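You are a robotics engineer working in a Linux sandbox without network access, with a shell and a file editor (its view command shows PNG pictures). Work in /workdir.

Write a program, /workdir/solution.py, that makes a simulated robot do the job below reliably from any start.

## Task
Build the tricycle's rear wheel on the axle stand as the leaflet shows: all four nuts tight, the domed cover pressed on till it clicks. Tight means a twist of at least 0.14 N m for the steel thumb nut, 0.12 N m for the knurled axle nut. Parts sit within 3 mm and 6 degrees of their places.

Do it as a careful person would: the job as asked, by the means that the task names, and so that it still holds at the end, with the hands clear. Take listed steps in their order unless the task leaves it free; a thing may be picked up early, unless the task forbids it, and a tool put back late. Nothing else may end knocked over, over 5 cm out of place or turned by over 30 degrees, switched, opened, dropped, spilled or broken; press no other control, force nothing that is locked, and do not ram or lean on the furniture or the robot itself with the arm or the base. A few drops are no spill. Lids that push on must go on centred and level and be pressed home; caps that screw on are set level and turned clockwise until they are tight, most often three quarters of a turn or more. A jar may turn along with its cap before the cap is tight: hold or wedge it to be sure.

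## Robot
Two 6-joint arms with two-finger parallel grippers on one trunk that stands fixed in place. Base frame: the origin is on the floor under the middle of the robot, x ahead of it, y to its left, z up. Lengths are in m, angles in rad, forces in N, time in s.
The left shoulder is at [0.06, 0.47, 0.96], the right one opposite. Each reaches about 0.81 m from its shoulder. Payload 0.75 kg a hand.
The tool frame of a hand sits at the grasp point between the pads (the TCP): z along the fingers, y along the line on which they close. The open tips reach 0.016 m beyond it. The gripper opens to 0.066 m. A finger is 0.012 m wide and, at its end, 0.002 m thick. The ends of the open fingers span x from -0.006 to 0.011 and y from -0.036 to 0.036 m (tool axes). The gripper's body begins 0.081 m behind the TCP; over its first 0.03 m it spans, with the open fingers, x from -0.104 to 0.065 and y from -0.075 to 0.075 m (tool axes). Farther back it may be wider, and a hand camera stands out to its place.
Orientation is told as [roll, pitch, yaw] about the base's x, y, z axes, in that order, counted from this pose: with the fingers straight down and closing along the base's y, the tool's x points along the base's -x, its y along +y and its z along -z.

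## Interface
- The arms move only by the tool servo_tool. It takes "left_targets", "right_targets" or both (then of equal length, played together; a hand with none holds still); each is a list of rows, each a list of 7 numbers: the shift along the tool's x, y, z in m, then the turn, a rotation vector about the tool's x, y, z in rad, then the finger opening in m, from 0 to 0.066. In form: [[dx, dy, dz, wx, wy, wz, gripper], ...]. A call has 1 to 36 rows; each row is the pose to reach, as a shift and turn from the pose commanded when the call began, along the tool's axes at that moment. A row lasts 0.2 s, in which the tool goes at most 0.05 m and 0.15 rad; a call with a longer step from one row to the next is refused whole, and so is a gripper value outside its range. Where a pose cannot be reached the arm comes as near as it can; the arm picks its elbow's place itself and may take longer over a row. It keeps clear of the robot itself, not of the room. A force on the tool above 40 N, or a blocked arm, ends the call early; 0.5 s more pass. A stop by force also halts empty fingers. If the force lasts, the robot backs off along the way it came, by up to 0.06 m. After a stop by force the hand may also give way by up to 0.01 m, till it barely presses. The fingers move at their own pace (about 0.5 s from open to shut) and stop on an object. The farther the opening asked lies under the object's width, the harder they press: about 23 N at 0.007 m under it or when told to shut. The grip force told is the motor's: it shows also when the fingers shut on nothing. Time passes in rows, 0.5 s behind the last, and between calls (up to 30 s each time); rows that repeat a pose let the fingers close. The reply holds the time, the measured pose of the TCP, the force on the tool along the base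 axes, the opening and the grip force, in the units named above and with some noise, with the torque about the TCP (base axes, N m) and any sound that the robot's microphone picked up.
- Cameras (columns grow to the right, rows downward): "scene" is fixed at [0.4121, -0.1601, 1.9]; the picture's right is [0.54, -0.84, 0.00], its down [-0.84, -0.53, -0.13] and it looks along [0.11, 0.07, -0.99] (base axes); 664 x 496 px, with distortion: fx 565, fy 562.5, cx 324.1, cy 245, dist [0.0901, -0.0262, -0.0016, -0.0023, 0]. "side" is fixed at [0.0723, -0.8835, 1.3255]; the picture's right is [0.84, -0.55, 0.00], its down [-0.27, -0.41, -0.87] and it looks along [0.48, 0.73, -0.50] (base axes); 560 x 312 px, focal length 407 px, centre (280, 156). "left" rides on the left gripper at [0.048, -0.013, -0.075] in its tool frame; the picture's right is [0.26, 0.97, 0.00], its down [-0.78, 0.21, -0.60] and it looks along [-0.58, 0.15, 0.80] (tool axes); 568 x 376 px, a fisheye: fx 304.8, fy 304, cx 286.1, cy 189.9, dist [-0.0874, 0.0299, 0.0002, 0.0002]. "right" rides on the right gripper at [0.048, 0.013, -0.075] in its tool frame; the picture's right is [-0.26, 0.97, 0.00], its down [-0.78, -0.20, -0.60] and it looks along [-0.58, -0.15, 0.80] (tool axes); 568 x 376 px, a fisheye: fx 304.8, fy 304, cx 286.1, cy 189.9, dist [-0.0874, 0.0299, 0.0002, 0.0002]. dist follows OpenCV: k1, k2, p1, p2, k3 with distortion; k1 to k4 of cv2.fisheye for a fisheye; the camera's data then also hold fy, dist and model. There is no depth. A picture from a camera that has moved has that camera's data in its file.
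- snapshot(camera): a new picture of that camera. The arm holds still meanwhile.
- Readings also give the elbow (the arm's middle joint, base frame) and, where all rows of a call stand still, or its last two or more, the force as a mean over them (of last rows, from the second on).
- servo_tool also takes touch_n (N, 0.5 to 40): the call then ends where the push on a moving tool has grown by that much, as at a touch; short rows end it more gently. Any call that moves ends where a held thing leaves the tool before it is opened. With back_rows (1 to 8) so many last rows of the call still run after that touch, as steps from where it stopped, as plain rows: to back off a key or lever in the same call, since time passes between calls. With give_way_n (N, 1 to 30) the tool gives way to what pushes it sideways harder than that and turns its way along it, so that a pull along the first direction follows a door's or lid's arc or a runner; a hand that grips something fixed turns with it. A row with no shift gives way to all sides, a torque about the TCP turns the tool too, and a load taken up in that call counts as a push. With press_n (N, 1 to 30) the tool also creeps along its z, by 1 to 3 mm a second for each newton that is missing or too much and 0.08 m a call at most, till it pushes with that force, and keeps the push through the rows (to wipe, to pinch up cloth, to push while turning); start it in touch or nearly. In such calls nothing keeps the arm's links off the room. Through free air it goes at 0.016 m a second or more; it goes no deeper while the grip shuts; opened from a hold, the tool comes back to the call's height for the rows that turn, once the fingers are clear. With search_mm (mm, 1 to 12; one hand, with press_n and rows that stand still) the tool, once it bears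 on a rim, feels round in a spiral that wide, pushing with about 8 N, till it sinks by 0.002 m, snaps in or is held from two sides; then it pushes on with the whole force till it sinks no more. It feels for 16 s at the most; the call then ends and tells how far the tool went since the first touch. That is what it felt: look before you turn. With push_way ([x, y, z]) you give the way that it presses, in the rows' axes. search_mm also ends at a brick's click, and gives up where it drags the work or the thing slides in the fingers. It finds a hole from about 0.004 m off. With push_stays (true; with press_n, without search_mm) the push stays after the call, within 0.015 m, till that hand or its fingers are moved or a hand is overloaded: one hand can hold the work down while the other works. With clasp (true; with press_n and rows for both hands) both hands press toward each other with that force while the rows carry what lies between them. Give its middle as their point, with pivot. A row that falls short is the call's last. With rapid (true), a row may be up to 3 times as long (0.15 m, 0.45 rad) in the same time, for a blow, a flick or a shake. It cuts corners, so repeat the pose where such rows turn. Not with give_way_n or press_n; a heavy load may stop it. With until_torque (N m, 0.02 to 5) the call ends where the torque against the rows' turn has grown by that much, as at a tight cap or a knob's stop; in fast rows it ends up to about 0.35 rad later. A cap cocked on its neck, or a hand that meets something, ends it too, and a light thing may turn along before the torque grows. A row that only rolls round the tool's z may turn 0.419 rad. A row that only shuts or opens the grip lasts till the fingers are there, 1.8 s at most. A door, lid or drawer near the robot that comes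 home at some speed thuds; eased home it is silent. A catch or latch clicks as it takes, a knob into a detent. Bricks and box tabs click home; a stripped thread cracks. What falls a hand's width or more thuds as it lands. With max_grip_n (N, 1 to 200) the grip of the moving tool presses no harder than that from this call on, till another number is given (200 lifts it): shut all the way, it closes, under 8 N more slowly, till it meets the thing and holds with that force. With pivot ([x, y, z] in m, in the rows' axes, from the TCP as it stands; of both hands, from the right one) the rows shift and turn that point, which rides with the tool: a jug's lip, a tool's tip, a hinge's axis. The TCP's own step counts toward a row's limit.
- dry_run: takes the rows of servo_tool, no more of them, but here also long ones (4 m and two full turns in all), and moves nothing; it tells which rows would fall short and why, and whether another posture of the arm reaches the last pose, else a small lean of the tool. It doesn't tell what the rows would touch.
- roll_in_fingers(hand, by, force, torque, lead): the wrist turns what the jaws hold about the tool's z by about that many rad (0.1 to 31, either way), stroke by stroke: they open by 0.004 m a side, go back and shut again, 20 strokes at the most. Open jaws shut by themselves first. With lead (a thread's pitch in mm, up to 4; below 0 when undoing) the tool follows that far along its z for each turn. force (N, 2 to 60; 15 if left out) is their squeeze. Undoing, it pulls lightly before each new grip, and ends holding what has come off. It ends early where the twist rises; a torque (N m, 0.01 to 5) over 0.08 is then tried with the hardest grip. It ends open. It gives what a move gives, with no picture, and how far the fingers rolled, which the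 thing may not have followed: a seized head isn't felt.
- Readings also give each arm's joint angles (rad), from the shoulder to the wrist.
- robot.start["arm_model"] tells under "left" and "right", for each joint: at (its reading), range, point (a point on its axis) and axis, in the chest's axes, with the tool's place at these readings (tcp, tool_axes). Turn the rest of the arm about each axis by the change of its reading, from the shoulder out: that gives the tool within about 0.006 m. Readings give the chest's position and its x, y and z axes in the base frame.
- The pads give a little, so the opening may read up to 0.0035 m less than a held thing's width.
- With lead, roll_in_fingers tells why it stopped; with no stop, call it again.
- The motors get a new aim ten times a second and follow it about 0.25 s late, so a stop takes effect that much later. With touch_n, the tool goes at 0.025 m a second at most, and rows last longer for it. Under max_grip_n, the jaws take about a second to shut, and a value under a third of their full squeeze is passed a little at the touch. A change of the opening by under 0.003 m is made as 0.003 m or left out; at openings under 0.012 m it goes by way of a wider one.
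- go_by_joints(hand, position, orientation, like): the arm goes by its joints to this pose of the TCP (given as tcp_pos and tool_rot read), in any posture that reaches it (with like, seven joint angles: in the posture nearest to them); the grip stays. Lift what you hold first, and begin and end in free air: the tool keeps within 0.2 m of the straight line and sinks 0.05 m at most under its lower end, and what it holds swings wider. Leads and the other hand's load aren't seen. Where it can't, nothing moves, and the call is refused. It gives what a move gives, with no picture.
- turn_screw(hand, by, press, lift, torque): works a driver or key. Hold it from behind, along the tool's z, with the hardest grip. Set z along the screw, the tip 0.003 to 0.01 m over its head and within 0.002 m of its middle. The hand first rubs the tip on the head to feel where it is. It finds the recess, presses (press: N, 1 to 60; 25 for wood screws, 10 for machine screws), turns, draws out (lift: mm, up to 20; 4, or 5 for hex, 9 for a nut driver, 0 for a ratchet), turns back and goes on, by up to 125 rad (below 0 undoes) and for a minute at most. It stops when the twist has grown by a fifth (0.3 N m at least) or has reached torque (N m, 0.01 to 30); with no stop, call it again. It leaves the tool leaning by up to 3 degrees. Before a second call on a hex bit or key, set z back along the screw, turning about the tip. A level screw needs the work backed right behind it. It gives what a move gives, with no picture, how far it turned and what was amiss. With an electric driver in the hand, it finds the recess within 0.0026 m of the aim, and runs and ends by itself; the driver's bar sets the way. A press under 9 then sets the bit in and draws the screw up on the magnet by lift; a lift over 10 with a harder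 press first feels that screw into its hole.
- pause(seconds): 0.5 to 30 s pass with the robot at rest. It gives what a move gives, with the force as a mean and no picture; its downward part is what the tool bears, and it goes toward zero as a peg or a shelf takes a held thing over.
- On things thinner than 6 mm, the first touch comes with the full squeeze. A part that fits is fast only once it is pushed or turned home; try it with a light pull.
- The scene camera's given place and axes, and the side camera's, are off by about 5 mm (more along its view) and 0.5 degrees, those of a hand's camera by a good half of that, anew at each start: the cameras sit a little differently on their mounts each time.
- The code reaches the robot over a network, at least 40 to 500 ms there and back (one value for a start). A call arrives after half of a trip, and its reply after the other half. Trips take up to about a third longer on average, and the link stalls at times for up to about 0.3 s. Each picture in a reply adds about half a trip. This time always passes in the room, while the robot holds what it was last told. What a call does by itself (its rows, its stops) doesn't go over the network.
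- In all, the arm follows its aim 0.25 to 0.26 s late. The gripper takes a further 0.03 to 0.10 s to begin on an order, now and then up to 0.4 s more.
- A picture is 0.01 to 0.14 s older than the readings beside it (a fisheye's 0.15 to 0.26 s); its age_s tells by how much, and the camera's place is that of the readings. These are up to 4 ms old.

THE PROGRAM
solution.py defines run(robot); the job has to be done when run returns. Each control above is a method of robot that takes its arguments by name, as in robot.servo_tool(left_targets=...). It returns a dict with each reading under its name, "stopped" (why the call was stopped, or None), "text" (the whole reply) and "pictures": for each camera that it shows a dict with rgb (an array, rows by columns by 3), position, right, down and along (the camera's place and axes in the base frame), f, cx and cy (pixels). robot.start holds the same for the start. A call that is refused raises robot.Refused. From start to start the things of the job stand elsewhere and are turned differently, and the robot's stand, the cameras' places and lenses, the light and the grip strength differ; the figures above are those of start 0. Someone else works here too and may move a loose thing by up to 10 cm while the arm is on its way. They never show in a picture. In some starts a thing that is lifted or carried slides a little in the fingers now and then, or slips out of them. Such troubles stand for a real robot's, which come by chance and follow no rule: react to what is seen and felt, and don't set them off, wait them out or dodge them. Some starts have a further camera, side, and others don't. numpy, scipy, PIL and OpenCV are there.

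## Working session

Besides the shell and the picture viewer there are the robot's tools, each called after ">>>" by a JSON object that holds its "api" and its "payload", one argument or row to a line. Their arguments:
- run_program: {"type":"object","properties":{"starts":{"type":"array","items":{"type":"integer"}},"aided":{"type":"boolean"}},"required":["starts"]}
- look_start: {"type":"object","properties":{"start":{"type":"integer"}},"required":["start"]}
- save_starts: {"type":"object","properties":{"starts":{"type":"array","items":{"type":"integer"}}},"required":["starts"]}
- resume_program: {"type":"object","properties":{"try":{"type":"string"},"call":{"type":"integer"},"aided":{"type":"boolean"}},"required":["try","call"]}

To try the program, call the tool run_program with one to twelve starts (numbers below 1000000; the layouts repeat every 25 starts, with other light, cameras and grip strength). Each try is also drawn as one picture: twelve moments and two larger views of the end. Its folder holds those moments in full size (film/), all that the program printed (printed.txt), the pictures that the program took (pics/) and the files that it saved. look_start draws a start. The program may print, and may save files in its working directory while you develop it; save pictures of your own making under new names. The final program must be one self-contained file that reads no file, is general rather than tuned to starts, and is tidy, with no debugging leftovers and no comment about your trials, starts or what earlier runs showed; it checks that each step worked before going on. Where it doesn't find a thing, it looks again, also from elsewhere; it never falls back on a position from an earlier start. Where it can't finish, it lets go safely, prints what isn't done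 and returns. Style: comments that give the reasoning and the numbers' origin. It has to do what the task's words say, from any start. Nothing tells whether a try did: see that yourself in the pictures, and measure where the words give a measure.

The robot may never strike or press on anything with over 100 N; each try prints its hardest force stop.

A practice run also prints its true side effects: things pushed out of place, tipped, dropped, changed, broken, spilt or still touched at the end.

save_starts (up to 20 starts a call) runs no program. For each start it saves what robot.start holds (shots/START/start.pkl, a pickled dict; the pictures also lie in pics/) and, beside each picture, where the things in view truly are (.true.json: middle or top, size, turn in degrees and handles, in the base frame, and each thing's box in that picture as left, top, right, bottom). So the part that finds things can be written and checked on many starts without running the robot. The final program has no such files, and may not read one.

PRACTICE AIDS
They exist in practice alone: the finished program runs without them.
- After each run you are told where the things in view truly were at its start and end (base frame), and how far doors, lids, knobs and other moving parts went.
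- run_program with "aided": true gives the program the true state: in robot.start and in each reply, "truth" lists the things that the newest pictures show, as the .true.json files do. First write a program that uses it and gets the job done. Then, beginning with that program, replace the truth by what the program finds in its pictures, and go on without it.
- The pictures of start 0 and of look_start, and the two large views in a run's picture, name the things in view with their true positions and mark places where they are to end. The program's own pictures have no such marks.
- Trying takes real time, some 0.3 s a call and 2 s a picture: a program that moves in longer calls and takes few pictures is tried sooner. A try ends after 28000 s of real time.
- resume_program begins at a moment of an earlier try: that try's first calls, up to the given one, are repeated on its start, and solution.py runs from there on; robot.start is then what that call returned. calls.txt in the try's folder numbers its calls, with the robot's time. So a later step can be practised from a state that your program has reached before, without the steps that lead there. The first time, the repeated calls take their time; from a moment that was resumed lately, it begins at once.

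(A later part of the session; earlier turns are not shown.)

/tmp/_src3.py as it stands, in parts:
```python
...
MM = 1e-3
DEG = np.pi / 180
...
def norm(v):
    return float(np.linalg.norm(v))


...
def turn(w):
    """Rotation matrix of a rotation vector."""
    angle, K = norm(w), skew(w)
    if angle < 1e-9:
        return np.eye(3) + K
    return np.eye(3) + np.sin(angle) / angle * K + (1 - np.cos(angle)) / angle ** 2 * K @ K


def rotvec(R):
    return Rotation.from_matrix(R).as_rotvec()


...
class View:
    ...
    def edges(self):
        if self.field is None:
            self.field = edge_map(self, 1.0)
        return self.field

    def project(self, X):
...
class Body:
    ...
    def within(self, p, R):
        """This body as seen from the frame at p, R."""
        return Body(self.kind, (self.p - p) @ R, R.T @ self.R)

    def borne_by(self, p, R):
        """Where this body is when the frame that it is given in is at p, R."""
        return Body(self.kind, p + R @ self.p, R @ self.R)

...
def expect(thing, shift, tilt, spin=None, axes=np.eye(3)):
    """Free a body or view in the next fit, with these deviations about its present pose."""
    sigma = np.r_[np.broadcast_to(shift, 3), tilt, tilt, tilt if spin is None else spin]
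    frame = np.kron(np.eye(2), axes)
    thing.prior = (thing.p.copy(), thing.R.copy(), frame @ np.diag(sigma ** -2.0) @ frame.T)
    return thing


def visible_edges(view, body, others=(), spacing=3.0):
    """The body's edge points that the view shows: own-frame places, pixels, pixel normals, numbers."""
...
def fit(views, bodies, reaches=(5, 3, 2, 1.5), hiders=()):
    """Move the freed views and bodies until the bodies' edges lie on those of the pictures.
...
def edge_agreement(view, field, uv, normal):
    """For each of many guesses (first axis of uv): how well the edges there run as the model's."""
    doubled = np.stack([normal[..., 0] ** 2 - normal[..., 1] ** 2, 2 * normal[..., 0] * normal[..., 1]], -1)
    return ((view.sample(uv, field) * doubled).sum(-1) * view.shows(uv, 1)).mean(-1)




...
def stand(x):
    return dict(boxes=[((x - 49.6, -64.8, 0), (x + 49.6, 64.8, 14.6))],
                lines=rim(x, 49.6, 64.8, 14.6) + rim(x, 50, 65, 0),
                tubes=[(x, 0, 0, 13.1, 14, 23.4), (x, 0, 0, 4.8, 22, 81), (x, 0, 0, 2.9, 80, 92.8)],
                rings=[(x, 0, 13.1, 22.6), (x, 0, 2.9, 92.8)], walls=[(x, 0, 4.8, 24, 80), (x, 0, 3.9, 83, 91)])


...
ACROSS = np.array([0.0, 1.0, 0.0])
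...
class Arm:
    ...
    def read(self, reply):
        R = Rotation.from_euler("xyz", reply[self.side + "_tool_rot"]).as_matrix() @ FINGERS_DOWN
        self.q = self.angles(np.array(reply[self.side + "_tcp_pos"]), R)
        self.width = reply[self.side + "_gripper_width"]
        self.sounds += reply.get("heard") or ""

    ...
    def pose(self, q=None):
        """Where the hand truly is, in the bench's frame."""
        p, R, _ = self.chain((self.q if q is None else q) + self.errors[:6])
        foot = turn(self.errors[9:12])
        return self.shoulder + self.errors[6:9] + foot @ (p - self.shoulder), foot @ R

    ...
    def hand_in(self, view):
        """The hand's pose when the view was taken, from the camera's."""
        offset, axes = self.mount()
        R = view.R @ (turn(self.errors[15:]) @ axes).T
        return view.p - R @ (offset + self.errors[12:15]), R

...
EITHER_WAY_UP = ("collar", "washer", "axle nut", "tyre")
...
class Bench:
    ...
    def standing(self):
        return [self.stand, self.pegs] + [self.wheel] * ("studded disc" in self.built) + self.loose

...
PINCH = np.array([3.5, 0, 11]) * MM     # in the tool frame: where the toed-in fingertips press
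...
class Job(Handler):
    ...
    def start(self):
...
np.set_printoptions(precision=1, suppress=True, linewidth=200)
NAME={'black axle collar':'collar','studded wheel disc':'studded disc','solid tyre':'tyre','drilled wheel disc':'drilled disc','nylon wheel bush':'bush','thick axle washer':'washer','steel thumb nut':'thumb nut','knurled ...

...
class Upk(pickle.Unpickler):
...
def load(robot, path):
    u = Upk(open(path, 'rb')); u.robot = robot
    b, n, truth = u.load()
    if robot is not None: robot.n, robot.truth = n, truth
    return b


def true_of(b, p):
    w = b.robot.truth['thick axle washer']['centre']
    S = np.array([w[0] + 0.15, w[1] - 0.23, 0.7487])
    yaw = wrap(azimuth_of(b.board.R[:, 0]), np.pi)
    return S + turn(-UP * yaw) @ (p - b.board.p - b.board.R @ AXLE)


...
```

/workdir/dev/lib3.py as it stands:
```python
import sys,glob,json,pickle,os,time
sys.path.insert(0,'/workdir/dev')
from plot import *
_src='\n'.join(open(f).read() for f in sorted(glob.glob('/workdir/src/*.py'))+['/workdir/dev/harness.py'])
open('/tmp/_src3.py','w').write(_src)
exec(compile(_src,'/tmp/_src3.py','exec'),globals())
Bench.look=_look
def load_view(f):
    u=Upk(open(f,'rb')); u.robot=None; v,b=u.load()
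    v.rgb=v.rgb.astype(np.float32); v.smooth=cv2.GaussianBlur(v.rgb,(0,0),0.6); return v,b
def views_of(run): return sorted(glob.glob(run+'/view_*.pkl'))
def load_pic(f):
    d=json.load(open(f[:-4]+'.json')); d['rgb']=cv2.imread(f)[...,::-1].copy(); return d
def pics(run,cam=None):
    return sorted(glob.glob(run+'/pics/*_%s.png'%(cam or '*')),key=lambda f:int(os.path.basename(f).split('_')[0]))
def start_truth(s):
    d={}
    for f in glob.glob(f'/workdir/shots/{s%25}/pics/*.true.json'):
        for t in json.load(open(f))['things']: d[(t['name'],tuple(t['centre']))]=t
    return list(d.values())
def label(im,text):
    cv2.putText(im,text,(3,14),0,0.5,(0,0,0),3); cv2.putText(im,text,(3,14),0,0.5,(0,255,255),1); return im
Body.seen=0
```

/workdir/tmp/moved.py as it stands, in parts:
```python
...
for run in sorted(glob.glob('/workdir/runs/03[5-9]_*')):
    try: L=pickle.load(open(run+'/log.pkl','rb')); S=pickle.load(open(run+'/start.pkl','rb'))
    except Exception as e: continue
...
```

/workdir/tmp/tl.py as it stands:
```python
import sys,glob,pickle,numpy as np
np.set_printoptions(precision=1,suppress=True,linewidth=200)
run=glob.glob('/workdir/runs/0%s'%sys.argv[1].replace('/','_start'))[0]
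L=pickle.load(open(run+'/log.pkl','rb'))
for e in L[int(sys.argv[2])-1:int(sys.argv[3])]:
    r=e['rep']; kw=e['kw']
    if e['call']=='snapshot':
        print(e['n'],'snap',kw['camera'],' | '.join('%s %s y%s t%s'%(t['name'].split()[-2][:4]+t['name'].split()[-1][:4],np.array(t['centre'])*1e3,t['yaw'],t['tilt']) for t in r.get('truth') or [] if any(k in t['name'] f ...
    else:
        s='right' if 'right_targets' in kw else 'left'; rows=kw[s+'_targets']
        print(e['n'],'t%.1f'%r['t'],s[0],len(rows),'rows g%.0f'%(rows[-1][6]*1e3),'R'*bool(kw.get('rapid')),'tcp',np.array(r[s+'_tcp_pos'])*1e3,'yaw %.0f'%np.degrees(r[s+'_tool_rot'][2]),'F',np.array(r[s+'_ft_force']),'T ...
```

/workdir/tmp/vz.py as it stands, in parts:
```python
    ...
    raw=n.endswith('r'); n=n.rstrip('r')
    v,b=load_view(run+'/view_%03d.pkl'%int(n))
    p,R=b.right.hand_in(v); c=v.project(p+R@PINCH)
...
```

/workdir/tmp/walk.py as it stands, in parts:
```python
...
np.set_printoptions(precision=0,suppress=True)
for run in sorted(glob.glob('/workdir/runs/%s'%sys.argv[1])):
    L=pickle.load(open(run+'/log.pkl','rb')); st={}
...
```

```bash
cd /workdir; for s in 63 64 65 69; do echo "--- $s"; sed -n '/state 02/,/state 03/p' runs/039_start$s/out.txt | grep -v "settle\|real\|survey" | cut -c1-150 | head -42; done
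```

```text
--- 63
== state 02 at call 111, t=241, cpu=40
 [114] pick tyre left at [ 10.6 257.9   0.2] tilt 0 slant 30 az -10 seat ease 0.20
 [122]   closed 19.1 of 19.3 32.1 moved [ 0.6 -0.6  0.4]
 [124]   hold m 0.92/0.89 n 81 shift [0.9 0.3 0.4] turn [ 0.3 -0.1 -0.2] w 19.1 est-true [ 0.4  0.9 -1.3] z 23.3 tilt 1 yaw 21.0
 [126]   hold m 0.91/0.87 n 82 shift [ 0.4  0.1 -0.3] turn [-0.  -0.1 -0.3] w 19.1 est-true [0.1 0.7 0.5] z 121.3 tilt 1 yaw -6.0
 [128]   hold m 0.89/0.85 n 83 shift [ 0.  0. -0.] turn [ 0.  -0.  -0.2] w 19.1 est-true [-0.   0.5  0.6] z 128.3 tilt 0 yaw -7.0
 [128] pick tyre right at [-124.3  156.1  129.2] tilt 0 slant 20 az 38 seat ease 0.20
 [137]   closed 18.5 of 19.3 32.4 moved [-0.9 -1.4  0.3]
 [142]   hold m 0.52/0.14 n 99 shift [ 0.5 -0.8  0.9] turn [-0.1  1.2  0. ] w 18.5 est-true [ 2.6  2.7 -3.5] z 129.3 tilt 3 yaw -4.0
 [142] put on tyre ease 0.19 
 [144]   hold m 0.60/0.12 n 96 shift [-0.7 -0.4  0.7] turn [-0.4  0.3 -0. ] w 17.8 est-true [ 2.5  1.1 -2.5] z 101.3 tilt 2 yaw -18.0
 [148]   hold m 0.65/0.12 n 95 shift [-0.8 -0.   0.4] turn [-0.3  0.2  0. ] w 17.8 est-true [ 1.6  1.3 -1.7] z 54.3 tilt 1 yaw -17.0
 [152]   hold m 0.67/0.25 n 94 shift [-0.4 -0.3  0.5] turn [-0.4 -0.2  0.1] w 17.8 est-true [ 1.8  0.4 -2. ] z 51.3 tilt 1 yaw -18.0
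 [152]   line_up [-0.6 -0.8 51.5] tilt [-0.5 -0.3  0.9]
 [155]   wiggle [ 4.4 -0.6 42.6] tilt [ 0.3 -1.  -0.1]
 [157]   wiggle [ 3.2 -0.4 41.9] tilt [ 0.2 -0.9 -0.3]
 [158]   slide_on [ 3.3 -0.4 41.9] tilt [ 0.1 -0.5 -0.3]
 [159]   hold m 0.71/0.61 n 61 shift [-2.2 -0.7  1.4] turn [-0.2  0.9 -0.6] w 17.5 est-true [ 1.6 -0.2 -3.2] z 43.3 tilt 1 yaw -18.0
 [161]   hold m 0.87/0.81 n 63 shift [-0.6  0.4  0.9] turn [ 0.3 -0.2 -0.2] w 17.5 est-true [ 0.3 -0.7 -0.4] z 45.3 tilt 1 yaw -19.0
 [165]   hold m 0.92/0.85 n 87 shift [ 0.2 -0.1 -0.3] turn [-0.1  0.1  0.2] w 17.7 est-true [ 0.2 -1.3 -0.1] z 54.3 tilt 0 yaw -20.0
 [171]   hold m 0.89/0.83 n 83 shift [-0. -0.  0.] turn [ 0. -0.  0.] w 17.7 est-true [ 0.9 -0.5 -0.1] z 49.3 tilt 0 yaw -20.0
 [175]   hold m 0.91/0.85 n 88 shift [ 0.  -0.  -0.1] turn [-0.  -0.   0.1] w 17.7 est-true [ 1.  -0.8 -0.5] z 52.3 tilt 0 yaw -21.0
 [175]   line_up [ 0.1  0.8 52. ] tilt [ 0.2 -0.   0.3]
 [178]   wiggle [ 2.   0.2 43. ] tilt [ 0.3 -0.8 -0.1]
 [180]   wiggle [ 2.9  0.3 42.5] tilt [ 0.1 -0.8  0.3]
 [181]   slide_on [ 2.7  0.2 42.4] tilt [ 0.2 -0.6 -0. ]
 [182]   hold m 0.86/0.82 n 62 shift [-1.1 -0.1  0.7] turn [ 0.4  0.  -0.2] w 17.7 est-true [ 0.5 -1.2 -0.6] z 42.3 tilt 1 yaw -21.0
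 [184]   hold m 0.92/0.89 n 86 shift [ 0.4  0.  -0.4] turn [-0.2  0.1  0.3] w 17.7 est-true [ 1.1 -0.6 -1.1] z 54.3 tilt 1 yaw -21.0
 [186]   hold m 0.92/0.86 n 86 shift [ 0. -0. -0.] turn [-0.   0.   0.1] w 17.7 est-true [ 1.6 -1.6 -1.7] z 55.3 tilt 0 yaw -20.0
 [188]   hold m 0.91/0.87 n 85 shift [ 0.  0. -0.] turn [-0.  -0.   0.1] w 17.7 est-true [ 1.9 -1.1 -1.6] z 51.3 tilt 1 yaw -20.0
 [188]   line_up [ 0.3 -0.3 51.9] tilt [-0.  -0.3  0.5]
 [191]   wiggle [ 1.  -0.1 42.3] tilt [ 0.1 -0.3 -0.2]
 [193]   wiggle [ 1.7 -0.2 41.5] tilt [ 0.1 -0.7  0.2]
 [194]   slide_on [ 1.6 -0.1 41.6] tilt [ 0.2 -0.2 -0. ]
 [195] stand shifted [ 0.5 -1.8  0. ] match 0.43/0.39
 [195]   hold m 0.83/0.77 n 61 shift [-0.4 -0.   0.9] turn [ 0.5  0.  -0.2] w 17.7 est-true [ 1.9 -0.7 -1.1] z 42.3 tilt 1 yaw -21.0
 [196] set down right
 [198]   hold m 0.90/0.85 n 90 shift [ 0.  -0.  -0.2] turn [-0.2  0.1  0.1] w 17.7 est-true [ 0.7 -0.6 -1.1] z 17.3 tilt 1 yaw -41.0
Trying again: the tyre would not go on.
== state mishap203 at call 203, t=427, cpu=53
 [209]   gauge None
 [211] stand shifted [-0.3  3.2  0. ] match 0.64/0.61
--- 64
== state 02 at call 99, t=182, cpu=40
 [102] pick tyre left at [ 33.8 262.7   0.1] tilt 0 slant 30 az 10 seat ease 0.20
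 [111]   closed 17.7 of 19.3 32.9 moved [ 1.8 -0.2  0.6]
 [113]   hold m 0.88/0.86 n 110 shift [-1.7  0.9 -3.4] turn [ 0.8 -1.3 -0.4] w 17.7 est-true [-1.5  0.6 -0.2] z 17.3 tilt 1 yaw -50.0
 [115]   hold m 0.85/0.83 n 111 shift [ 0.2  0.1 -0.3] turn [ 0.1 -0.2 -0.1] w 17.7 est-true [0.1 1.3 0.8] z 126.3 tilt 0 yaw -98.0
 [117]   hold m 0.86/0.84 n 111 shift [ 0.   0.1 -0. ] turn [ 0. -0. -0.] w 17.7 est-true [-0.4  1.4  1.2] z 126.3 tilt 0 yaw -98.0
 [117] pick tyre right at [-174.4   98.8  127.7] tilt 0 slant 25 az 38 seat ease 0.20
 [127]   closed 18.6 of 19.3 33.2 moved [ 0.   0.5 -0. ]
 [132]   hold m 0.84/0.81 n 97 shift [ 2.4 -0.1  0.6] turn [-0.3 -0.   0.6] w 18.6 est-true [ 0.6 -0.3  0.3] z 125.3 tilt 1 yaw -99.0
 [132] put on tyre ease 0.18 
 [134]   hold m 0.73/0.63 n 118 shift [-0.6 -0.  -6.2] turn [-1.4  0.8  0.8] w 17.7 est-true [-1.7  0.2 -0.1] z 90.3 tilt 2 yaw -124.0
 [140]   hold m 0.88/0.83 n 116 shift [ 2.1 -0.3 -0.7] turn [0.3 0.1 0.7] w 17.7 est-true [ 1.4  0.4 -1.7] z 54.3 tilt 0 yaw -126.0
 [146]   hold m 0.89/0.85 n 114 shift [ 0.3 -0.  -0.1] turn [ 0.  -0.1  0.5] w 17.7 est-true [ 1.   0.3 -1.1] z 51.3 tilt 1 yaw -127.0
 [152]   hold m 0.90/0.86 n 113 shift [ 0.  0. -0.] turn [-0.   0.   0.4] w 17.7 est-true [ 1.4  0.9 -1.8] z 52.3 tilt 1 yaw -128.0
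 [153]   line_up [ 0.3 -0.1 50.6] tilt [-0.1  0.2 -0.1]
 [155]   slide_on [ 0.3  0.7 38. ] tilt [ 0.3 -0.1 -0.2]
 [156]   hold m 0.88/0.84 n 80 shift [ 0.2 -0.1  0.1] turn [ 0.2 -0.  -0.1] w 17.7 est-true [ 2.   0.4 -1.8] z 38.3 tilt 1 yaw -129.0
 [160]   gauge m 0.44/0.28 n 238 [ 0.2  0.7 45.1] tilt 1.4 est-true [ 1.  -0.2  5.5] z 39.3 tilt 0 yaw -129.0
 [160] pick tyre right at [ 0.2  0.7 45.1] tilt 1 slant 30 az 61 seat ease 0.20
 [162] stand shifted [0.9 1.  0. ] match 0.60/0.52
 [171]   closed 18.9 of 19.3 32.6 moved [-0.4  0.4 -0.1]
 [173]   hold m 0.34/0.21 n 194 shift [0. 0. 0.] turn [0. 0. 0.] w 19.5 est-true [-0.  -3.1 16. ] z 36.3 tilt 9 yaw -126.0
 [173] put on tyre ease 0.64 
!  [174] stopped: stopped in row 5 (right hand): the held thing left the tool; the commanded pose is now the measured one
Trying again: stopped in row 5 (right hand): the held thing left the tool; the commanded pose is now the measured one.
== state mishap174 at call 174, t=289, cpu=49
 [179]   gauge None
 [181]   gauge None
 [202] view not placed
 [260] view not placed
 [320] view not placed
 [382] view not placed
 [442] view not placed
Stopped: the tyre is nowhere to be seen. Not done: tyre, drilled disc, thumb nut, thumb nut, thumb nut, bush, washer, axle nut, cover.
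  truth collar [-1.7  0.1 30.3] tilt 0 z 24.3
  truth studded disc [-1.7  0.1 52.3] tilt 0 z 35.3
  truth tyre [17.3 -2.9 54.3] tilt 17 z 18.3
  truth drilled disc [ -92.7 -375.9    8.3] tilt 0 z 0.3
  truth bush [-193.7  344.1    9.3] tilt 0 z 0.3
  truth washer [-151.7  230.1   10.3] tilt 0 z 8.3
  truth thumb nut [-187.7 -118.9   10.3] tilt 0 z 0.3
  truth thumb nut [-100.7 -139.9   10.3] tilt 0 z 0.3
--- 65
== state 02 at call 104, t=225, cpu=56
 [107] pick tyre left at [ -3.9 243.3   0.1] tilt 0 slant 30 az 0 seat ease 0.20
 [113]   closed 19.2 of 19.3 33.0 moved [ 0.1 -0.2  0.3]
 [115]   hold m 0.89/0.87 n 155 shift [ 0.3 -0.1  0.1] turn [ 0.1  0.2 -0.5] w 19.2 est-true [-0.3  0.6 -0. ] z 22.3 tilt 1 yaw -90.0
 [117]   hold m 0.85/0.84 n 158 shift [ 0.1 -0.1 -0.2] turn [ 0.1 -0.1 -0.6] w 19.2 est-true [-0.4 -0.1 -0.8] z 127.3 tilt 0 yaw -128.0
 [119]   hold m 0.84/0.82 n 157 shift [ 0.2  0.  -0.1] turn [-0.  -0.  -0.4] w 19.2 est-true [ 0.1 -0.4 -0. ] z 127.3 tilt 0 yaw -127.0
 [119] pick tyre right at [-174.9  104.8  127.5] tilt 0 slant 30 az 38 seat ease 0.20
 [126]   closed 18.4 of 19.3 33.0 moved [ 0.1  0.1 -0.2]
 [131]   hold m 0.51/0.31 n 80 shift [-2.3 -0.8 -1.3] turn [-0.7  1.5 -0.5] w 18.4 est-true [1.3 0.4 2.1] z 118.3 tilt 3 yaw -124.0
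 [131] put on tyre ease 0.26 
 [133]   hold m 0.72/0.58 n 104 shift [-0.8  0.2 -7.3] turn [-1.4 -3.   0.5] w 17.6 est-true [0.4 0.1 0.1] z 87.3 tilt 4 yaw -140.0
 [138]   hold m 0.91/0.87 n 100 shift [ 0.3 -0.3 -0.4] turn [ 0.3 -0.3  0.1] w 17.6 est-true [ 0.5  0.8 -0.5] z 53.3 tilt 1 yaw -139.0
 [138]   line_up [-0.3  0.2 54.1] tilt [ 0.2 -0.1  0.6]
 [140]   slide_on [ 0.2  0.5 38.8] tilt [ 0.1  0.1 -0. ]
 [141]   hold m 0.85/0.77 n 62 shift [ 0.3 -0.  -0. ] turn [-0.  -0.2 -0.1] w 17.6 est-true [ 1.   0.1 -0.5] z 38.3 tilt 0 yaw -140.0
 [145] stand shifted [0.6 1.6 0. ] match 0.58/0.54
 [145]   gauge m 0.86/0.76 n 167 [-1. -1. 39.] tilt 0.2 est-true [ 0.9  0.5 -0.6] z 39.3 tilt 0 yaw -139.0
== state 03 at call 145, t=294, cpu=63
--- 69
== state 02 at call 98, t=187, cpu=41
 [101] pick tyre left at [ 14.7 225.9  -0. ] tilt 0 slant 20 az 0 seat ease 0.20
 [106]   closed 19.3 of 19.3 27.5 moved [-0.3 -0.6 -0.1]
 [108]   hold m 0.90/0.84 n 86 shift [ 0.5  0.6 -0.1] turn [ 0.4 -0.4 -0.2] w 19.2 est-true [ 0.   0.2 -0.4] z 25.3 tilt 1 yaw -89.0
 [110]   hold m 0.85/0.74 n 89 shift [ 0.5  0.1 -0.4] turn [ 0.1 -0.3 -0.3] w 19.2 est-true [ 1.2  0.2 -0.4] z 125.3 tilt 1 yaw -128.0
 [112]   hold m 0.84/0.75 n 89 shift [ 0.2  0.1 -0.1] turn [-0.  -0.1 -0.2] w 19.2 est-true [ 1.3 -0.9 -0.4] z 129.3 tilt 0 yaw -127.0
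 [112] pick tyre right at [-119.2   39.4  130.2] tilt 0 slant 25 az 38 seat ease 0.20
 [117]   closed 18.5 of 19.3 28.0 moved [ 0.1  0.4 -0.6]
 [122]   hold m 0.64/0.32 n 163 shift [-2.  -1.6 -4.1] turn [-0.1  1.8  0.3] w 18.5 est-true [ 1.2 -0.3 -2.1] z 117.3 tilt 3 yaw -124.0
 [122] put on tyre ease 0.74 
 [124]   hold m 0.65/0.39 n 167 shift [ 0.2 -0.   0.2] turn [-0.1  0.2  0.1] w 17.9 est-true [ 2.  -0.8 -1.4] z 98.3 tilt 2 yaw -155.0
 [129]   hold m 0.61/0.36 n 160 shift [ 0.2 -0.1 -0.1] turn [ 0.1 -0.1  0.2] w 17.9 est-true [ 2.2 -0.9 -2.6] z 56.3 tilt 1 yaw -158.0
 [131]   hold m 0.67/0.41 n 162 shift [-0.  -0.   0.1] turn [-0.   0.2  0.3] w 17.9 est-true [ 2.7 -1.9 -2.7] z 52.3 tilt 1 yaw -158.0
 [131]   line_up [-0.3 -0.1 52.8] tilt [0.  0.1 0.3]
 [134]   wiggle [ 2.  -0.7 39. ] tilt [ 0.2 -0.4 -0.3]
 [134]   slide_on [ 2.  -0.7 39. ] tilt [ 0.2 -0.4 -0.3]
 [135]   hold m 0.75/0.65 n 91 shift [-0.4  0.3  1.3] turn [-0.6 -0.1 -0.1] w 17.9 est-true [ 2.5 -1.6 -0.9] z 39.3 tilt 1 yaw -158.0
 [139] stand shifted [1.4 1.2 0. ] match 0.58/0.51
 [139]   gauge m 0.83/0.81 n 211 [-1.1 -0.1 39. ] tilt 0.2 est-true [-0.  -0.9 -0.5] z 39.3 tilt 0 yaw -158.0
== state 03 at call 139, t=255, cpu=49
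```

```bash
cd /workdir; grep -B4 -A5 "left the tool" runs/03[79]_*/out.txt | grep -v "settle\|Trying\|== state\|real" | cut -c6-165 | sed 's/.out.txt//' | head -70
```

```text
037_start52- [283]   glide   az 70 -> 13 (13) [ 0.1 -1.2  0.1] Tz 0.07 w 18.9 t 599.3
037_start52- [287]   now at -71
037_start52- [289] pick thumb nut right at [ -98.2 -189.4    0. ] tilt 0 slant 30 az 70 seat ease 0.85
037_start52- [295]   closed 18.6 of 19.8 33.0 moved [-0.5  0.1 -0. ]
037_start52:!  [296] stopped: stopped in row 6 (right hand): the held thing left the tool; the commanded pose is now the measured one
037_start52- [309] pick thumb nut right at [-105.2 -190.    -0. ] tilt 0 slant 30 az 70 seat ease 0.84
037_start52- [316]   closed 18.4 of 19.8 33.0 moved [-0.1 -0.3 -0. ]
037_start52:!  [317] stopped: stopped in row 6 (right hand): the held thing left the tool; the commanded pose is now the measured one
037_start52- [324] pick thumb nut right at [-106.7 -192.5   -0. ] tilt 0 slant 30 az 70 seat ease 0.83
037_start52- [331]   closed 18.4 of 19.8 33.3 moved [-0.4 -0.5 -0.2]
037_start52- [333]   hold m 0.80/0.77 n 109 shift [-0.1  0.6 -0.4] turn [-0.2 -0.1  0. ] w 18.4 est-true [-0.4 -0.  -0.7] z 30.3 tilt 1 yaw 23.0
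037_start52- [333] put on thumb nut ease 0.83 angle 49

037_start54- [721] pick axle nut right at [-230.9  142.4   -3.7] tilt 10 slant 0 az 27 seat ease 1.00
037_start54- [734]   closed 20.2 of 21.0 32.6 moved [ 0.2 -0.2  0.2]
037_start54:!  [735] stopped: stopped in row 2 (right hand): the held thing left the tool; the commanded pose is now the measured one
037_start54-Traceback (most recent call last):
037_start54-  File "solution.py", line 2082, in run
037_start54-    go(robot)
037_start54-    ~~^^^^^^^
037_start54-  File "solution.py", line 2197, in go

037_start57- [769]   glide 0.07 STOP az 83 -> 79 (-8) [0.1 5.  0.6] Tz -0.14 w 20.4 t 1579.2
037_start57- [773]   glide 0.2  az 83 -> -7 (-8) [ 3.7 -8.8  0.3] Tz 0.19 w 17.4 t 1590.6
037_start57:!  [778] stopped: stopped in row 12 (right hand): the held thing left the tool; the commanded pose is now the measured one
037_start57- [784] stand shifted [-7.9 -6.9  0. ] match 0.74/0.72
037_start57- [784]   gauge m 0.73/0.65 n 99 [-0.4 -0.1 82.2] tilt 0.8 est-true [-2.3 -1.5 -0.1] z 82.3 tilt 0 yaw 56.0
037_start57- [784] screw

039_start64- [171]   closed 18.9 of 19.3 32.6 moved [-0.4  0.4 -0.1]
039_start64- [173]   hold m 0.34/0.21 n 194 shift [0. 0. 0.] turn [0. 0. 0.] w 19.5 est-true [-0.  -3.1 16. ] z 36.3 tilt 9 yaw -126.0
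039_start64- [173] put on tyre ease 0.64 
039_start64:!  [174] stopped: stopped in row 5 (right hand): the held thing left the tool; the commanded pose is now the measured one
039_start64- [179]   gauge None
039_start64- [181]   gauge None
039_start64- [202] view not placed
039_start64- [244] survey: missing 1
```

```bash
cd /workdir; awk -F'[][]' '$2>=505 && $2<=600' runs/039_start58/out.txt | cut -c1-150 | head -60; python3 tmp/tl.py 39/58 522 540 studded | cut -c1-150
```

```text
 [508]   now at 5
 [514]   glide 0.07  az 83 -> -6 (-7) [1.4 6.7 2.4] Tz 0.08 w 18.7 t 977.9
 [524]   gauge m 0.77/0.74 n 143 [-0.6 -0.7 56.8] tilt 0.8 est-true [-2.   0.3 -0.5] z 57.3 tilt 0 yaw -138.0
 [529]   glide 0.07  az 83 -> -6 (-7) [0.3 6.8 2.1] Tz 0.08 w 18.5 t 1016.2
 [534]   glide   az -7 -> 79 (83) [  3.9 -33.3  -1.6] Tz -0.57 w 31.0 t 1029.5
 [535] view not placed
 [535]   gauge None
 [544] view not placed
 [544]   gauge None
 [546] view not placed
 [546]   gauge None
 [546] screw
 [548] view not placed
 [559] view not placed
 [559]   gauge None
 [561] view not placed
 [561]   gauge None
 [561] screw
 [563] view not placed
 [575] view not placed
 [575]   gauge None
 [577] stand shifted [ 4.2 -0.1  0. ] match 0.40/0.49
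 [577]   gauge None
 [577] screw
 [577] turn wheel from 47 by -39
 [579] stand shifted [ 0.8 -2.6  0. ] match 0.38/0.40
 [589] stand shifted [-1.4  2.8  0. ] match 0.48/0.54
 [589]   now at 14
 [591] stand shifted [ 2.2 -4.1  0. ] match 0.37/0.45
522 t999.3 r 8 rows g0 R tcp [556.3 -78.3 836.5] yaw 1 F [-7.5 -6.2  1.8] Tz 0.08 w 18.5  
523 t1001.6 r 8 rows g30 R tcp [553.3 -82.8 825.3] yaw 90 F [-8.4 -4.3  0.9] Tz -0.06 w 29.5  
524 snap right wheedisc [588. -54. 801.] y134.0 t0
525 t1005.3 r 8 rows g0 R tcp [557.5 -78.5 836.7] yaw 0 F [-9.9 -9.3  4. ] Tz 0.06 w 18.5  
526 t1007.8 r 8 rows g30 R tcp [553.9 -84.6 824.6] yaw 89 F [-7.3 -4.9  0.5] Tz -0.01 w 29.5  
527 t1010.7 r 8 rows g0 R tcp [558.3 -80.1 835.6] yaw 0 F [-10.2  -9.6   2.8] Tz 0.08 w 18.5  
528 t1013.4 r 8 rows g30 R tcp [552.8 -82.5 824.7] yaw 90 F [-6.7 -4.3  2. ] Tz -0.08 w 29.5  
529 t1016.2 r 8 rows g0 R tcp [556.5 -77.3 836. ] yaw 1 F [-6.6 -6.1  1.6] Tz 0.08 w 18.5  
530 t1018.7 r 8 rows g30 R tcp [555.1 -84.  823.7] yaw 89 F [-8.4 -5.6  0.9] Tz -0.02 w 29.5  
531 t1021.6 r 8 rows g0 R tcp [557.1 -78.3 834.9] yaw 0 F [-9.6 -7.4  0.9] Tz 0.08 w 18.5  
532 t1024.1 r 8 rows g30 R tcp [553.2 -85.2 823. ] yaw 89 F [-8.1 -4.6  0.4] Tz -0.05 w 29.5  
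533 t1026.9 r 8 rows g0 R tcp [562.  -83.5 834.8] yaw 0 F [-9.1 -8.7  1.4] Tz 0.06 w 18.5  
534 t1029.5 r 8 rows g30 R tcp [ 577.5 -106.3  822. ] yaw 86 F [ 0.9 -4.4 -2.7] Tz -0.57 w 31.0  
535 snap right wheedisc [573. -63. 802.] y-156.0 t4
536 t1034.2 r 10 rows g30  tcp [538.9 -69.  825. ] yaw 91 F [ 0.9  1.8 -1.6] Tz -0.04 w 29.5  
537 t1036.5 r 8 rows g30  tcp [552.7 -81.2 824.2] yaw 90 F [-7.8 -4.9  0.2] Tz 0.08 w 29.5  
538 t1039.0 r 8 rows g0 R tcp [559.9 -83.2 834.3] yaw 0 F [-6.4 -6.7  0.6] Tz 0.03 w 0.0  
539 t1040.4 l 4 rows g66  tcp [241.4 324.8 977.2] yaw -20 F [-2.2  0.5 -0.8] Tz 0.00 w 65.8  
540 t1041.3 l 1 rows g66  tcp [241.6 324.7 977.3] yaw -20 F [-2.1  0.3 -1. ] Tz 0.05 w 65.8  
```

```bash
cd /workdir; cat > tmp/ns.py <<'E'
import sys; sys.path.insert(0,'/workdir/dev')
from lib3 import *
rows=[]
for run in sorted(glob.glob('/workdir/runs/039_*')):
    for f in views_of(run):
        u=Upk(open(f,'rb')); u.robot=None; v,b=u.load()
        near=min(norm((a.pose(v.q)[0]-b.axle)[:2]) for a in b.arms if np.allclose(a.q,v.q))
        if near<0.12:
            held=b.right.held.kind if b.right.held else '-'
            if not v.placed: print(run[-2:],f[-7:-4],'not placed',held,len(b.built))
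            else:
                rows.append((v.match,v.seen,v.stand.match,v.stand.seen,v.stand.all_round))
                if v.stand.match<0.33 or v.stand.seen<30: print(run[-2:],f[-7:-4],held,len(b.built),'m %.2f n %d stand %.2f/%.2f n %d'%(v.match,v.seen,v.stand.match,v.stand.all_round,v.stand.seen))
np.set_printoptions(precision=2)
print(len(rows)); print(np.percentile(rows,(0,1,5,50),axis=0))
E
python3 tmp/ns.py | tail -60
```

```text
58 548 not placed - 6
58 559 not placed - 6
58 561 not placed - 6
58 563 not placed - 6
58 575 not placed - 6
58 679 not placed bush 7
63 089 studded disc 1 m 0.65 n 46 stand 0.00/0.00 n 0
63 095 studded disc 1 m 0.58 n 47 stand 0.00/0.00 n 0
63 098 studded disc 1 m 0.56 n 43 stand 0.00/0.00 n 0
63 253 drilled disc 3 m 0.76 n 48 stand 0.95/0.00 n 5
64 086 studded disc 1 m 0.72 n 56 stand 0.00/0.00 n 0
64 089 studded disc 1 m 0.63 n 53 stand 0.00/0.00 n 0
65 088 studded disc 1 m 0.69 n 73 stand 0.00/0.00 n 0
65 092 studded disc 1 m 0.66 n 70 stand 0.00/0.00 n 0
65 094 studded disc 1 m 0.65 n 73 stand 0.00/0.00 n 0
65 157 drilled disc 3 m 0.63 n 45 stand 0.00/0.00 n 0
65 723 - 9 m 0.43 n 711 stand 0.32/0.28 n 437
69 081 studded disc 1 m 0.74 n 77 stand 0.00/0.00 n 0
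69 084 studded disc 1 m 0.74 n 79 stand 0.00/0.00 n 0
69 086 studded disc 1 m 0.74 n 80 stand 0.00/0.00 n 0
69 094 studded disc 1 m 0.69 n 81 stand 0.00/0.00 n 0
69 151 drilled disc 3 m 0.66 n 74 stand 0.36/0.00 n 2
71 079 studded disc 1 m 0.74 n 51 stand 0.00/0.00 n 0
71 081 studded disc 1 m 0.77 n 46 stand 0.00/0.00 n 0
71 085 studded disc 1 m 0.74 n 45 stand 0.00/0.00 n 0
71 163 drilled disc 3 m 0.65 n 47 stand 0.00/0.00 n 0
73 080 studded disc 1 m 0.71 n 65 stand 0.00/0.00 n 0
73 084 studded disc 1 m 0.67 n 65 stand 0.00/0.00 n 0
73 088 studded disc 1 m 0.72 n 66 stand 0.00/0.00 n 0
73 095 studded disc 1 m 0.88 n 345 stand 0.00/0.00 n 0
73 181 drilled disc 3 m 0.63 n 42 stand 0.18/0.00 n 4
73 722 not placed - 9
73 733 not placed - 9
73 744 not placed - 9
73 755 not placed - 9
79 074 not placed studded disc 1
79 076 not placed studded disc 1
79 079 not placed studded disc 1
79 131 drilled disc 3 m 0.84 n 65 stand 0.00/0.00 n 0
79 487 not placed bush 7
79 490 not placed bush 7
79 492 not placed bush 7
79 497 not placed bush 7
79 501 not placed - 7
79 743 - 7 m 0.37 n 788 stand 0.30/0.29 n 589
86 085 studded disc 1 m 0.83 n 52 stand 0.00/0.00 n 0
86 091 studded disc 1 m 0.82 n 53 stand 0.00/0.00 n 0
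86 094 studded disc 1 m 0.85 n 54 stand 0.00/0.00 n 0
86 185 not placed drilled disc 3
93 068 - 0 m 0.72 n 213 stand 0.00/0.00 n 0
93 078 thumb nut 0 m 0.69 n 90 stand 0.00/0.00 n 0
93 156 not placed studded disc 1
93 158 not placed studded disc 1
93 163 not placed studded disc 1
93 215 not placed drilled disc 3
1015
[[  0.33  42.     0.     0.     0.  ]
 [  0.43  51.14   0.     0.     0.  ]
 [  0.5   93.     0.41  39.     0.33]
 [  0.63 504.     0.58 306.     0.53]]
```

```bash
cd /workdir; cat > tmp/so.py <<'E'
import glob,re,numpy as np,collections
np.set_printoptions(precision=1,suppress=True,linewidth=200)
D=collections.defaultdict(list)
for f in sorted(glob.glob('/workdir/runs/03[79]_*/out.txt')):
    L=open(f).read().split('\n'); kind=None; w=0
    for i,l in enumerate(L):
        m=re.search(r'put on ([a-z ]+?) ease',l)
        if m: kind=m.group(1); w=0
        if 'wiggle' in l: w+=1
        if 'slide_on' in l:
            v=np.array(re.search(r'slide_on \[(.*?)\]',l).group(1).split(),float)
            h=[x for x in L[i+1:i+4] if 'hold m' in x]
            if h:
                s=np.array(re.search(r'shift \[(.*?)\]',h[0]).group(1).split(),float); v=v+s
            D[kind].append((np.hypot(*v[:2]),v[2],w,f[14:17]+'/'+f[23:25])); w=0
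for k,v in D.items():
    a=np.array([x[:3] for x in v]); print(k,len(a),'off',np.percentile(a[:,0],(50,90,100)),'z',np.percentile(a[:,1],(0,50,90,100)),'wiggles',np.bincount(a[:,2].astype(int)),[ (x[3],round(x[0],1),round(x[1],1)) for x in v if x[0]>2.5])
E
python3 tmp/so.py
```

```text
collar 24 off [0.9 1.7 2. ] z [23.8 25.2 26.3 94.3] wiggles [17  2  5] []
studded disc 23 off [0.7 1.3 1.6] z [35.6 37.2 69.8 71.4] wiggles [14  1  8] []
tyre 27 off [1.  1.7 1.9] z [38.1 39.7 41.9 43.3] wiggles [19  4  4] []
drilled disc 22 off [0.8 1.4 2.8] z [49.8 50.8 51.8 58.1] wiggles [16  3  3] [('037/52', np.float64(2.8), np.float64(51.4))]
thumb nut 67 off [0.9 2.2 3.4] z [56.7 58.2 59.2 62.3] wiggles [47 12  8] [('037/62', np.float64(2.6), np.float64(56.9)), ('037/68', np.float64(3.0), np.float64(61.3)), ('037/68', np.float64(2.7), np.float64(62.3)), ('039/63', np.float64(3.4), np.float64(59.6)), ('039/86', np.float64(2.7), np.float64(58.6)), ('039/93', np.float64(2.6), np.float64(60.4))]
bush 20 off [1.5 2.4 2.7] z [55.1 58.2 59.2 60.2] wiggles [15  4  1] [('039/71', np.float64(2.5), np.float64(57.2)), ('039/93', np.float64(2.7), np.float64(57.0))]
washer 19 off [1.2 2.1 2.6] z [75.2 76.  77.2 77.8] wiggles [15  3  1] [('037/52', np.float64(2.6), np.float64(76.2))]
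axle nut 17 off [0.9 1.7 2. ] z [88.7 89.2 89.6 89.8] wiggles [14  3] []
cover 16 off [0.6 1.3 1.6] z [81.4 82.1 83.6 84.7] wiggles [15  1] []
```

```bash
cd /workdir; cat > tmp/hr.py <<'E'
import sys; sys.path.insert(0,'/workdir/dev')
from lib3 import *
import re
class Rb: pass
def trials(self, arm, view):
    held=arm.held
    p, R = arm.hand_in(view)
    body, best = expect(held.borne_by(p, R), 1.5 * MM, 0.1, 0.03), -np.inf
    x, z = np.mgrid[-7:7.1:0.7, -7:7.1:1.0].reshape(2, -1) * MM
    shifts = np.c_[x, 0 * x, z] @ R.T
    for pivot in (0, -0.1, 0.1, -0.2, 0.2):
        trial = held.within(PINCH, np.eye(3)).borne_by(p + R @ PINCH, R @ turn(ACROSS * pivot))
        local, _, normal, _ = visible_edges(view, trial, self.standing(), 5)
        if len(local):
            uv = view.project(trial.p + local @ trial.R.T + shifts[:, None])
            score = edge_agreement(view, view.edges(), uv, normal) - 5 * np.hypot(x, z) - 0.2 * abs(pivot)
            if score.max() > best:
                best, body.p, body.R = score.max(), trial.p + shifts[score.argmax()], trial.R
    fit([view], [body], (3, 2, 1.5), self.standing())
    kept=expect(held.borne_by(p, R), 1.5 * MM, 0.1, 0.03); fit([view],[kept],(3,2,1.5),self.standing())
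    tight=expect(held.borne_by(p, R), 0.5 * MM, 0.02, 0.02); fit([view],[tight],(2,1.5),self.standing())
    old=held.borne_by(p,R); fit([view],[expect(old,1e-6,1e-6)],(1.5,),self.standing())
    return old,tight,kept,body
out=[]
for run in sorted(glob.glob('/workdir/runs/%s'%sys.argv[1])):
    L=pickle.load(open(run+'/log.pkl','rb')); S=pickle.load(open(run+'/start.pkl','rb'))
    truth={t['name']:t for t in S['truth']}
    first=True
    for l in open(run+'/out.txt'):
        if ' pick ' in l: first=True
        m=re.match(r' \[(\d+)\]   hold m',l)
        if not m: continue
        n=int(m.group(1)); v,b=load_view(run+'/view_%03d.pkl'%n)
        arm=[a for a in b.arms if np.allclose(a.q,v.q)][0]
        b.robot=Rb(); b.robot.truth=truth
        if 'thick axle washer' not in truth: continue
        T=[t for t in L[n-1]['rep'].get('truth') or [] if NAME.get(t['name'])==arm.held.kind]
        res=trials(b,arm,v); row=[]
        for body in res:
            e=true_of(b,body.middle); t=min(T,key=lambda t:norm(e-t['centre']),default=None)
            tl=body.tilt/DEG
            if body.kind in EITHER_WAY_UP: tl=min(tl,180-tl)
            row.append((body.match,body.all_round,body.seen,*( (e-t['centre'])*1e3 if t else (np.nan,)*3),tl-(t['tilt'] or 0) if t else np.nan,norm(body.middle-res[0].middle)*1e3,norm(rotvec(body.R@res[0].R.T))/DEG))
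        out.append((run[-11:],n,arm.held.kind,first,np.array(row))); first=False
pickle.dump(out,open('/workdir/tmp/hr_%s.pkl'%sys.argv[2],'wb'))
print(len(out))
E
(time python3 tmp/hr.py '039_*' a) 2>&1 | tail -5 & (python3 tmp/hr.py '037_*' b 2>&1 | tail -3); wait
```

```text
673
723

real	0m53.710s
user	0m50.469s
sys	0m1.494s
```

```bash
cd /workdir; cat > tmp/hr2.py <<'E'
import pickle,numpy as np
np.set_printoptions(precision=2,suppress=True,linewidth=200)
D=pickle.load(open('/workdir/tmp/hr_a.pkl','rb'))+pickle.load(open('/workdir/tmp/hr_b.pkl','rb'))
def err(r): return np.sqrt((r[3:6]**2).sum()+(r[6]*0.4)**2)
def ev(rule,name):
    e=np.array([err(r[rule(r,first)]) for run,n,k,first,r in D]); e=e[~np.isnan(e)]
    print('%-28s'%name,'mean %.3f'%np.minimum(e,8).mean(),np.percentile(e,(50,90,99)),(e>4).sum())
ev(lambda r,f:0,'old'); ev(lambda r,f:1,'tight'); ev(lambda r,f:2,'kept')
ev(lambda r,f:3 if r[3,0]>0.4 else 0,'present')
for h in (0,0.03,0.06,0.1):
    ev(lambda r,f:(lambda i:i if r[i,0]>0.4 else 0)(3 if r[3,0]>r[2,0]+h else 2),'kept/search %.2f'%h)
    ev(lambda r,f:(lambda i:i if r[i,0]>0.4 else 0)(3 if r[3,0]>r[1,0]+h else 1),'tight/search %.2f'%h)
print('disagreements')
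for run,n,k,first,r in D:
    if abs(err(r[3])-err(r[2]))>1.2 or abs(err(r[3])-err(r[1]))>2.5:
        print(run[1:3],run[-2:],n,k[:7],'F'*first,' | '.join('%.2f/%.2f e%.1f'%(x[0],x[1],err(x)) for x in r),'jump %.1f %.0f'%tuple(r[3,7:]))
E
python3 tmp/hr2.py
```

```text
old                          mean 1.924 [1.58 3.31 9.3 ] 89
tight                        mean 1.898 [1.54 3.16 9.26] 87
kept                         mean 1.904 [1.56 3.07 9.23] 88
present                      mean 1.822 [1.53 2.88 9.18] 71
kept/search 0.00             mean 1.821 [1.52 2.9  9.18] 70
tight/search 0.00            mean 1.813 [1.52 2.87 9.18] 70
kept/search 0.03             mean 1.823 [1.52 2.9  9.18] 70
tight/search 0.03            mean 1.808 [1.51 2.9  9.22] 69
kept/search 0.06             mean 1.824 [1.52 2.9  9.18] 70
tight/search 0.06            mean 1.804 [1.5  2.94 9.22] 69
kept/search 0.10             mean 1.825 [1.52 2.9  9.18] 70
tight/search 0.10            mean 1.800 [1.5  2.91 9.22] 70
disagreements
39 53 47 collar F 0.08/0.06 e2.7 | 0.11/0.10 e2.7 | 0.20/0.11 e3.1 | 0.83/0.77 e4.7 jump 4.2 2
39 57 622 washer F 0.08/0.05 e4.2 | 0.08/0.05 e4.1 | 0.11/0.06 e4.0 | 0.73/0.69 e2.8 jump 2.0 1
39 58 737 washer F 0.08/0.04 e1.3 | 0.34/0.31 e1.8 | 0.35/0.32 e1.9 | 0.73/0.67 e3.1 jump 1.9 1
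39 63 159 tyre  0.15/0.06 e5.8 | 0.50/0.43 e5.7 | 0.57/0.49 e5.3 | 0.71/0.60 e3.6 jump 2.7 1
39 63 570 thumb n  0.56/0.50 e1.5 | 0.56/0.50 e1.5 | 0.56/0.50 e1.5 | 0.44/0.23 e5.7 jump 4.1 12
39 64 113 tyre F 0.07/0.03 e3.2 | 0.10/0.05 e3.3 | 0.25/0.12 e3.2 | 0.88/0.86 e1.6 jump 3.9 2
39 64 132 tyre F 0.11/0.05 e2.2 | 0.48/0.14 e2.2 | 0.51/0.15 e2.4 | 0.85/0.81 e0.7 jump 2.5 1
39 64 134 tyre  0.14/0.09 e6.2 | 0.20/0.12 e6.1 | 0.21/0.12 e6.2 | 0.73/0.63 e1.7 jump 6.2 2
39 64 173 tyre F 0.22/0.08 e16.5 | 0.31/0.15 e16.5 | 0.32/0.16 e16.6 | 0.35/0.22 e11.2 jump 5.4 6
39 65 131 tyre F 0.07/0.01 e5.0 | 0.07/0.01 e5.0 | 0.31/0.11 e5.6 | 0.52/0.33 e2.7 jump 2.7 2
39 65 133 tyre  0.11/0.05 e7.7 | 0.14/0.07 e7.6 | 0.15/0.07 e7.4 | 0.72/0.57 e0.6 jump 7.4 3
39 69 122 tyre F 0.07/0.06 e3.7 | 0.08/0.06 e3.7 | 0.08/0.06 e3.7 | 0.65/0.33 e2.4 jump 4.9 2
39 71 109 tyre F 0.50/0.17 e2.8 | 0.69/0.44 e2.9 | 0.74/0.59 e3.8 | 0.84/0.82 e1.6 jump 1.3 1
39 73 62 collar  0.15/0.11 e7.1 | 0.17/0.14 e7.0 | 0.15/0.12 e7.0 | 0.54/0.50 e2.1 jump 1.2 15
39 79 485 bush F 0.07/0.04 e2.5 | 0.09/0.06 e2.6 | 0.22/0.20 e2.9 | 0.76/0.63 e1.5 jump 2.0 1
39 93 367 thumb n F 0.18/0.13 e1.4 | 0.37/0.30 e1.2 | 0.54/0.53 e1.9 | 0.55/0.46 e0.5 jump 1.0 1
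39 93 663 washer  0.56/0.50 e0.7 | 0.57/0.51 e0.7 | 0.58/0.52 e0.7 | 0.57/0.45 e2.2 jump 2.1 4
37 51 623 axle nu F 0.35/0.30 e3.9 | 0.46/0.42 e3.8 | 0.53/0.47 e4.1 | 0.76/0.55 e2.4 jump 1.7 4
37 52 88 studded  0.19/0.19 e2.6 | 0.20/0.20 e2.6 | 0.22/0.20 e2.6 | 0.42/0.30 e1.3 jump 1.1 5
37 52 657 washer F 0.17/0.08 e4.3 | 0.33/0.19 e4.4 | 0.34/0.20 e4.5 | 0.78/0.69 e1.1 jump 3.5 1
37 52 789 cover F 0.08/0.04 e4.2 | 0.08/0.04 e4.2 | 0.32/0.23 e4.8 | 0.75/0.71 e2.4 jump 2.1 1
37 54 42 collar F 0.08/0.05 e1.1 | 0.08/0.05 e1.1 | 0.49/0.44 e2.8 | 0.79/0.74 e0.9 jump 1.1 1
37 54 44 collar  0.17/0.16 e2.4 | 0.23/0.20 e2.4 | 0.23/0.22 e2.7 | 0.77/0.74 e1.3 jump 1.3 0
37 57 28 collar F 0.29/0.29 e0.7 | 0.51/0.42 e0.9 | 0.67/0.53 e2.8 | 0.67/0.60 e1.6 jump 0.8 1
37 57 47 collar F 0.08/0.07 e2.5 | 0.09/0.08 e2.5 | 0.13/0.09 e2.5 | 0.75/0.71 e1.2 jump 2.0 1
37 57 165 tyre F 0.16/0.09 e19.0 | 0.19/0.10 e19.0 | 0.19/0.10 e18.8 | 0.66/0.52 e16.0 jump 3.7 5
37 57 173 tyre  0.11/0.10 e10.9 | 0.11/0.10 e10.9 | 0.23/0.09 e10.9 | 0.49/0.40 e6.2 jump 4.6 5
37 57 185 tyre  0.35/0.15 e5.3 | 0.41/0.19 e5.2 | 0.41/0.20 e5.4 | 0.70/0.65 e3.2 jump 1.9 2
37 60 127 tyre F 0.25/0.12 e3.9 | 0.65/0.51 e4.2 | 0.68/0.56 e4.6 | 0.89/0.86 e0.9 jump 3.5 2
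37 60 527 bush F 0.10/0.09 e4.8 | 0.25/0.19 e4.2 | 0.29/0.20 e4.0 | 0.58/0.20 e5.8 jump 1.4 3
37 60 529 bush  0.19/0.14 e5.8 | 0.22/0.21 e5.7 | 0.21/0.20 e5.8 | 0.77/0.61 e1.7 jump 4.0 14
37 62 28 collar F 0.16/0.07 e2.7 | 0.17/0.06 e2.8 | 0.16/0.06 e2.7 | 0.83/0.81 e1.2 jump 2.4 1
37 65 46 collar F 0.11/0.08 e0.9 | 0.14/0.11 e0.9 | 0.51/0.47 e2.8 | 0.75/0.71 e0.7 jump 1.1 2
37 65 62 collar  0.38/0.29 e0.9 | 0.38/0.30 e0.8 | 0.48/0.44 e1.4 | 0.40/0.35 e2.8 jump 3.3 3
37 65 91 studded  0.25/0.20 e2.2 | 0.27/0.22 e2.1 | 0.27/0.22 e2.2 | 0.52/0.42 e0.7 jump 1.0 6
37 65 136 tyre F 0.05/0.02 e4.7 | 0.09/0.06 e4.7 | 0.21/0.18 e5.4 | 0.89/0.83 e1.7 jump 3.7 5
37 65 138 tyre  0.13/0.06 e6.9 | 0.14/0.07 e7.0 | 0.14/0.07 e6.8 | 0.88/0.78 e0.4 jump 7.3 1
37 65 626 washer F 0.16/0.13 e4.8 | 0.28/0.18 e4.8 | 0.33/0.23 e5.1 | 0.70/0.68 e7.5 jump 3.1 1
37 66 113 tyre F 0.13/0.06 e8.7 | 0.14/0.08 e8.7 | 0.16/0.13 e8.9 | 0.84/0.81 e1.0 jump 9.1 2
37 66 128 tyre F 0.36/0.15 e3.3 | 0.66/0.53 e3.3 | 0.68/0.55 e3.2 | 0.84/0.81 e1.3 jump 2.6 1
37 66 609 washer F 0.05/0.05 e4.8 | 0.09/0.09 e4.6 | 0.23/0.18 e4.2 | 0.73/0.69 e2.3 jump 2.8 1
37 68 168 drilled  0.10/0.08 e5.9 | 0.10/0.08 e6.0 | 0.18/0.12 e6.4 | 0.60/0.58 e0.5 jump 5.8 0
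37 72 45 collar F 0.34/0.23 e4.6 | 0.36/0.27 e4.6 | 0.36/0.26 e4.8 | 0.75/0.72 e1.2 jump 5.4 2
37 72 95 studded  0.22/0.17 e3.0 | 0.25/0.16 e2.9 | 0.33/0.19 e2.9 | 0.52/0.49 e1.5 jump 2.7 1
37 72 577 bush F 0.19/0.14 e1.9 | 0.55/0.51 e1.4 | 0.72/0.68 e2.9 | 0.70/0.69 e1.7 jump 0.9 0
```

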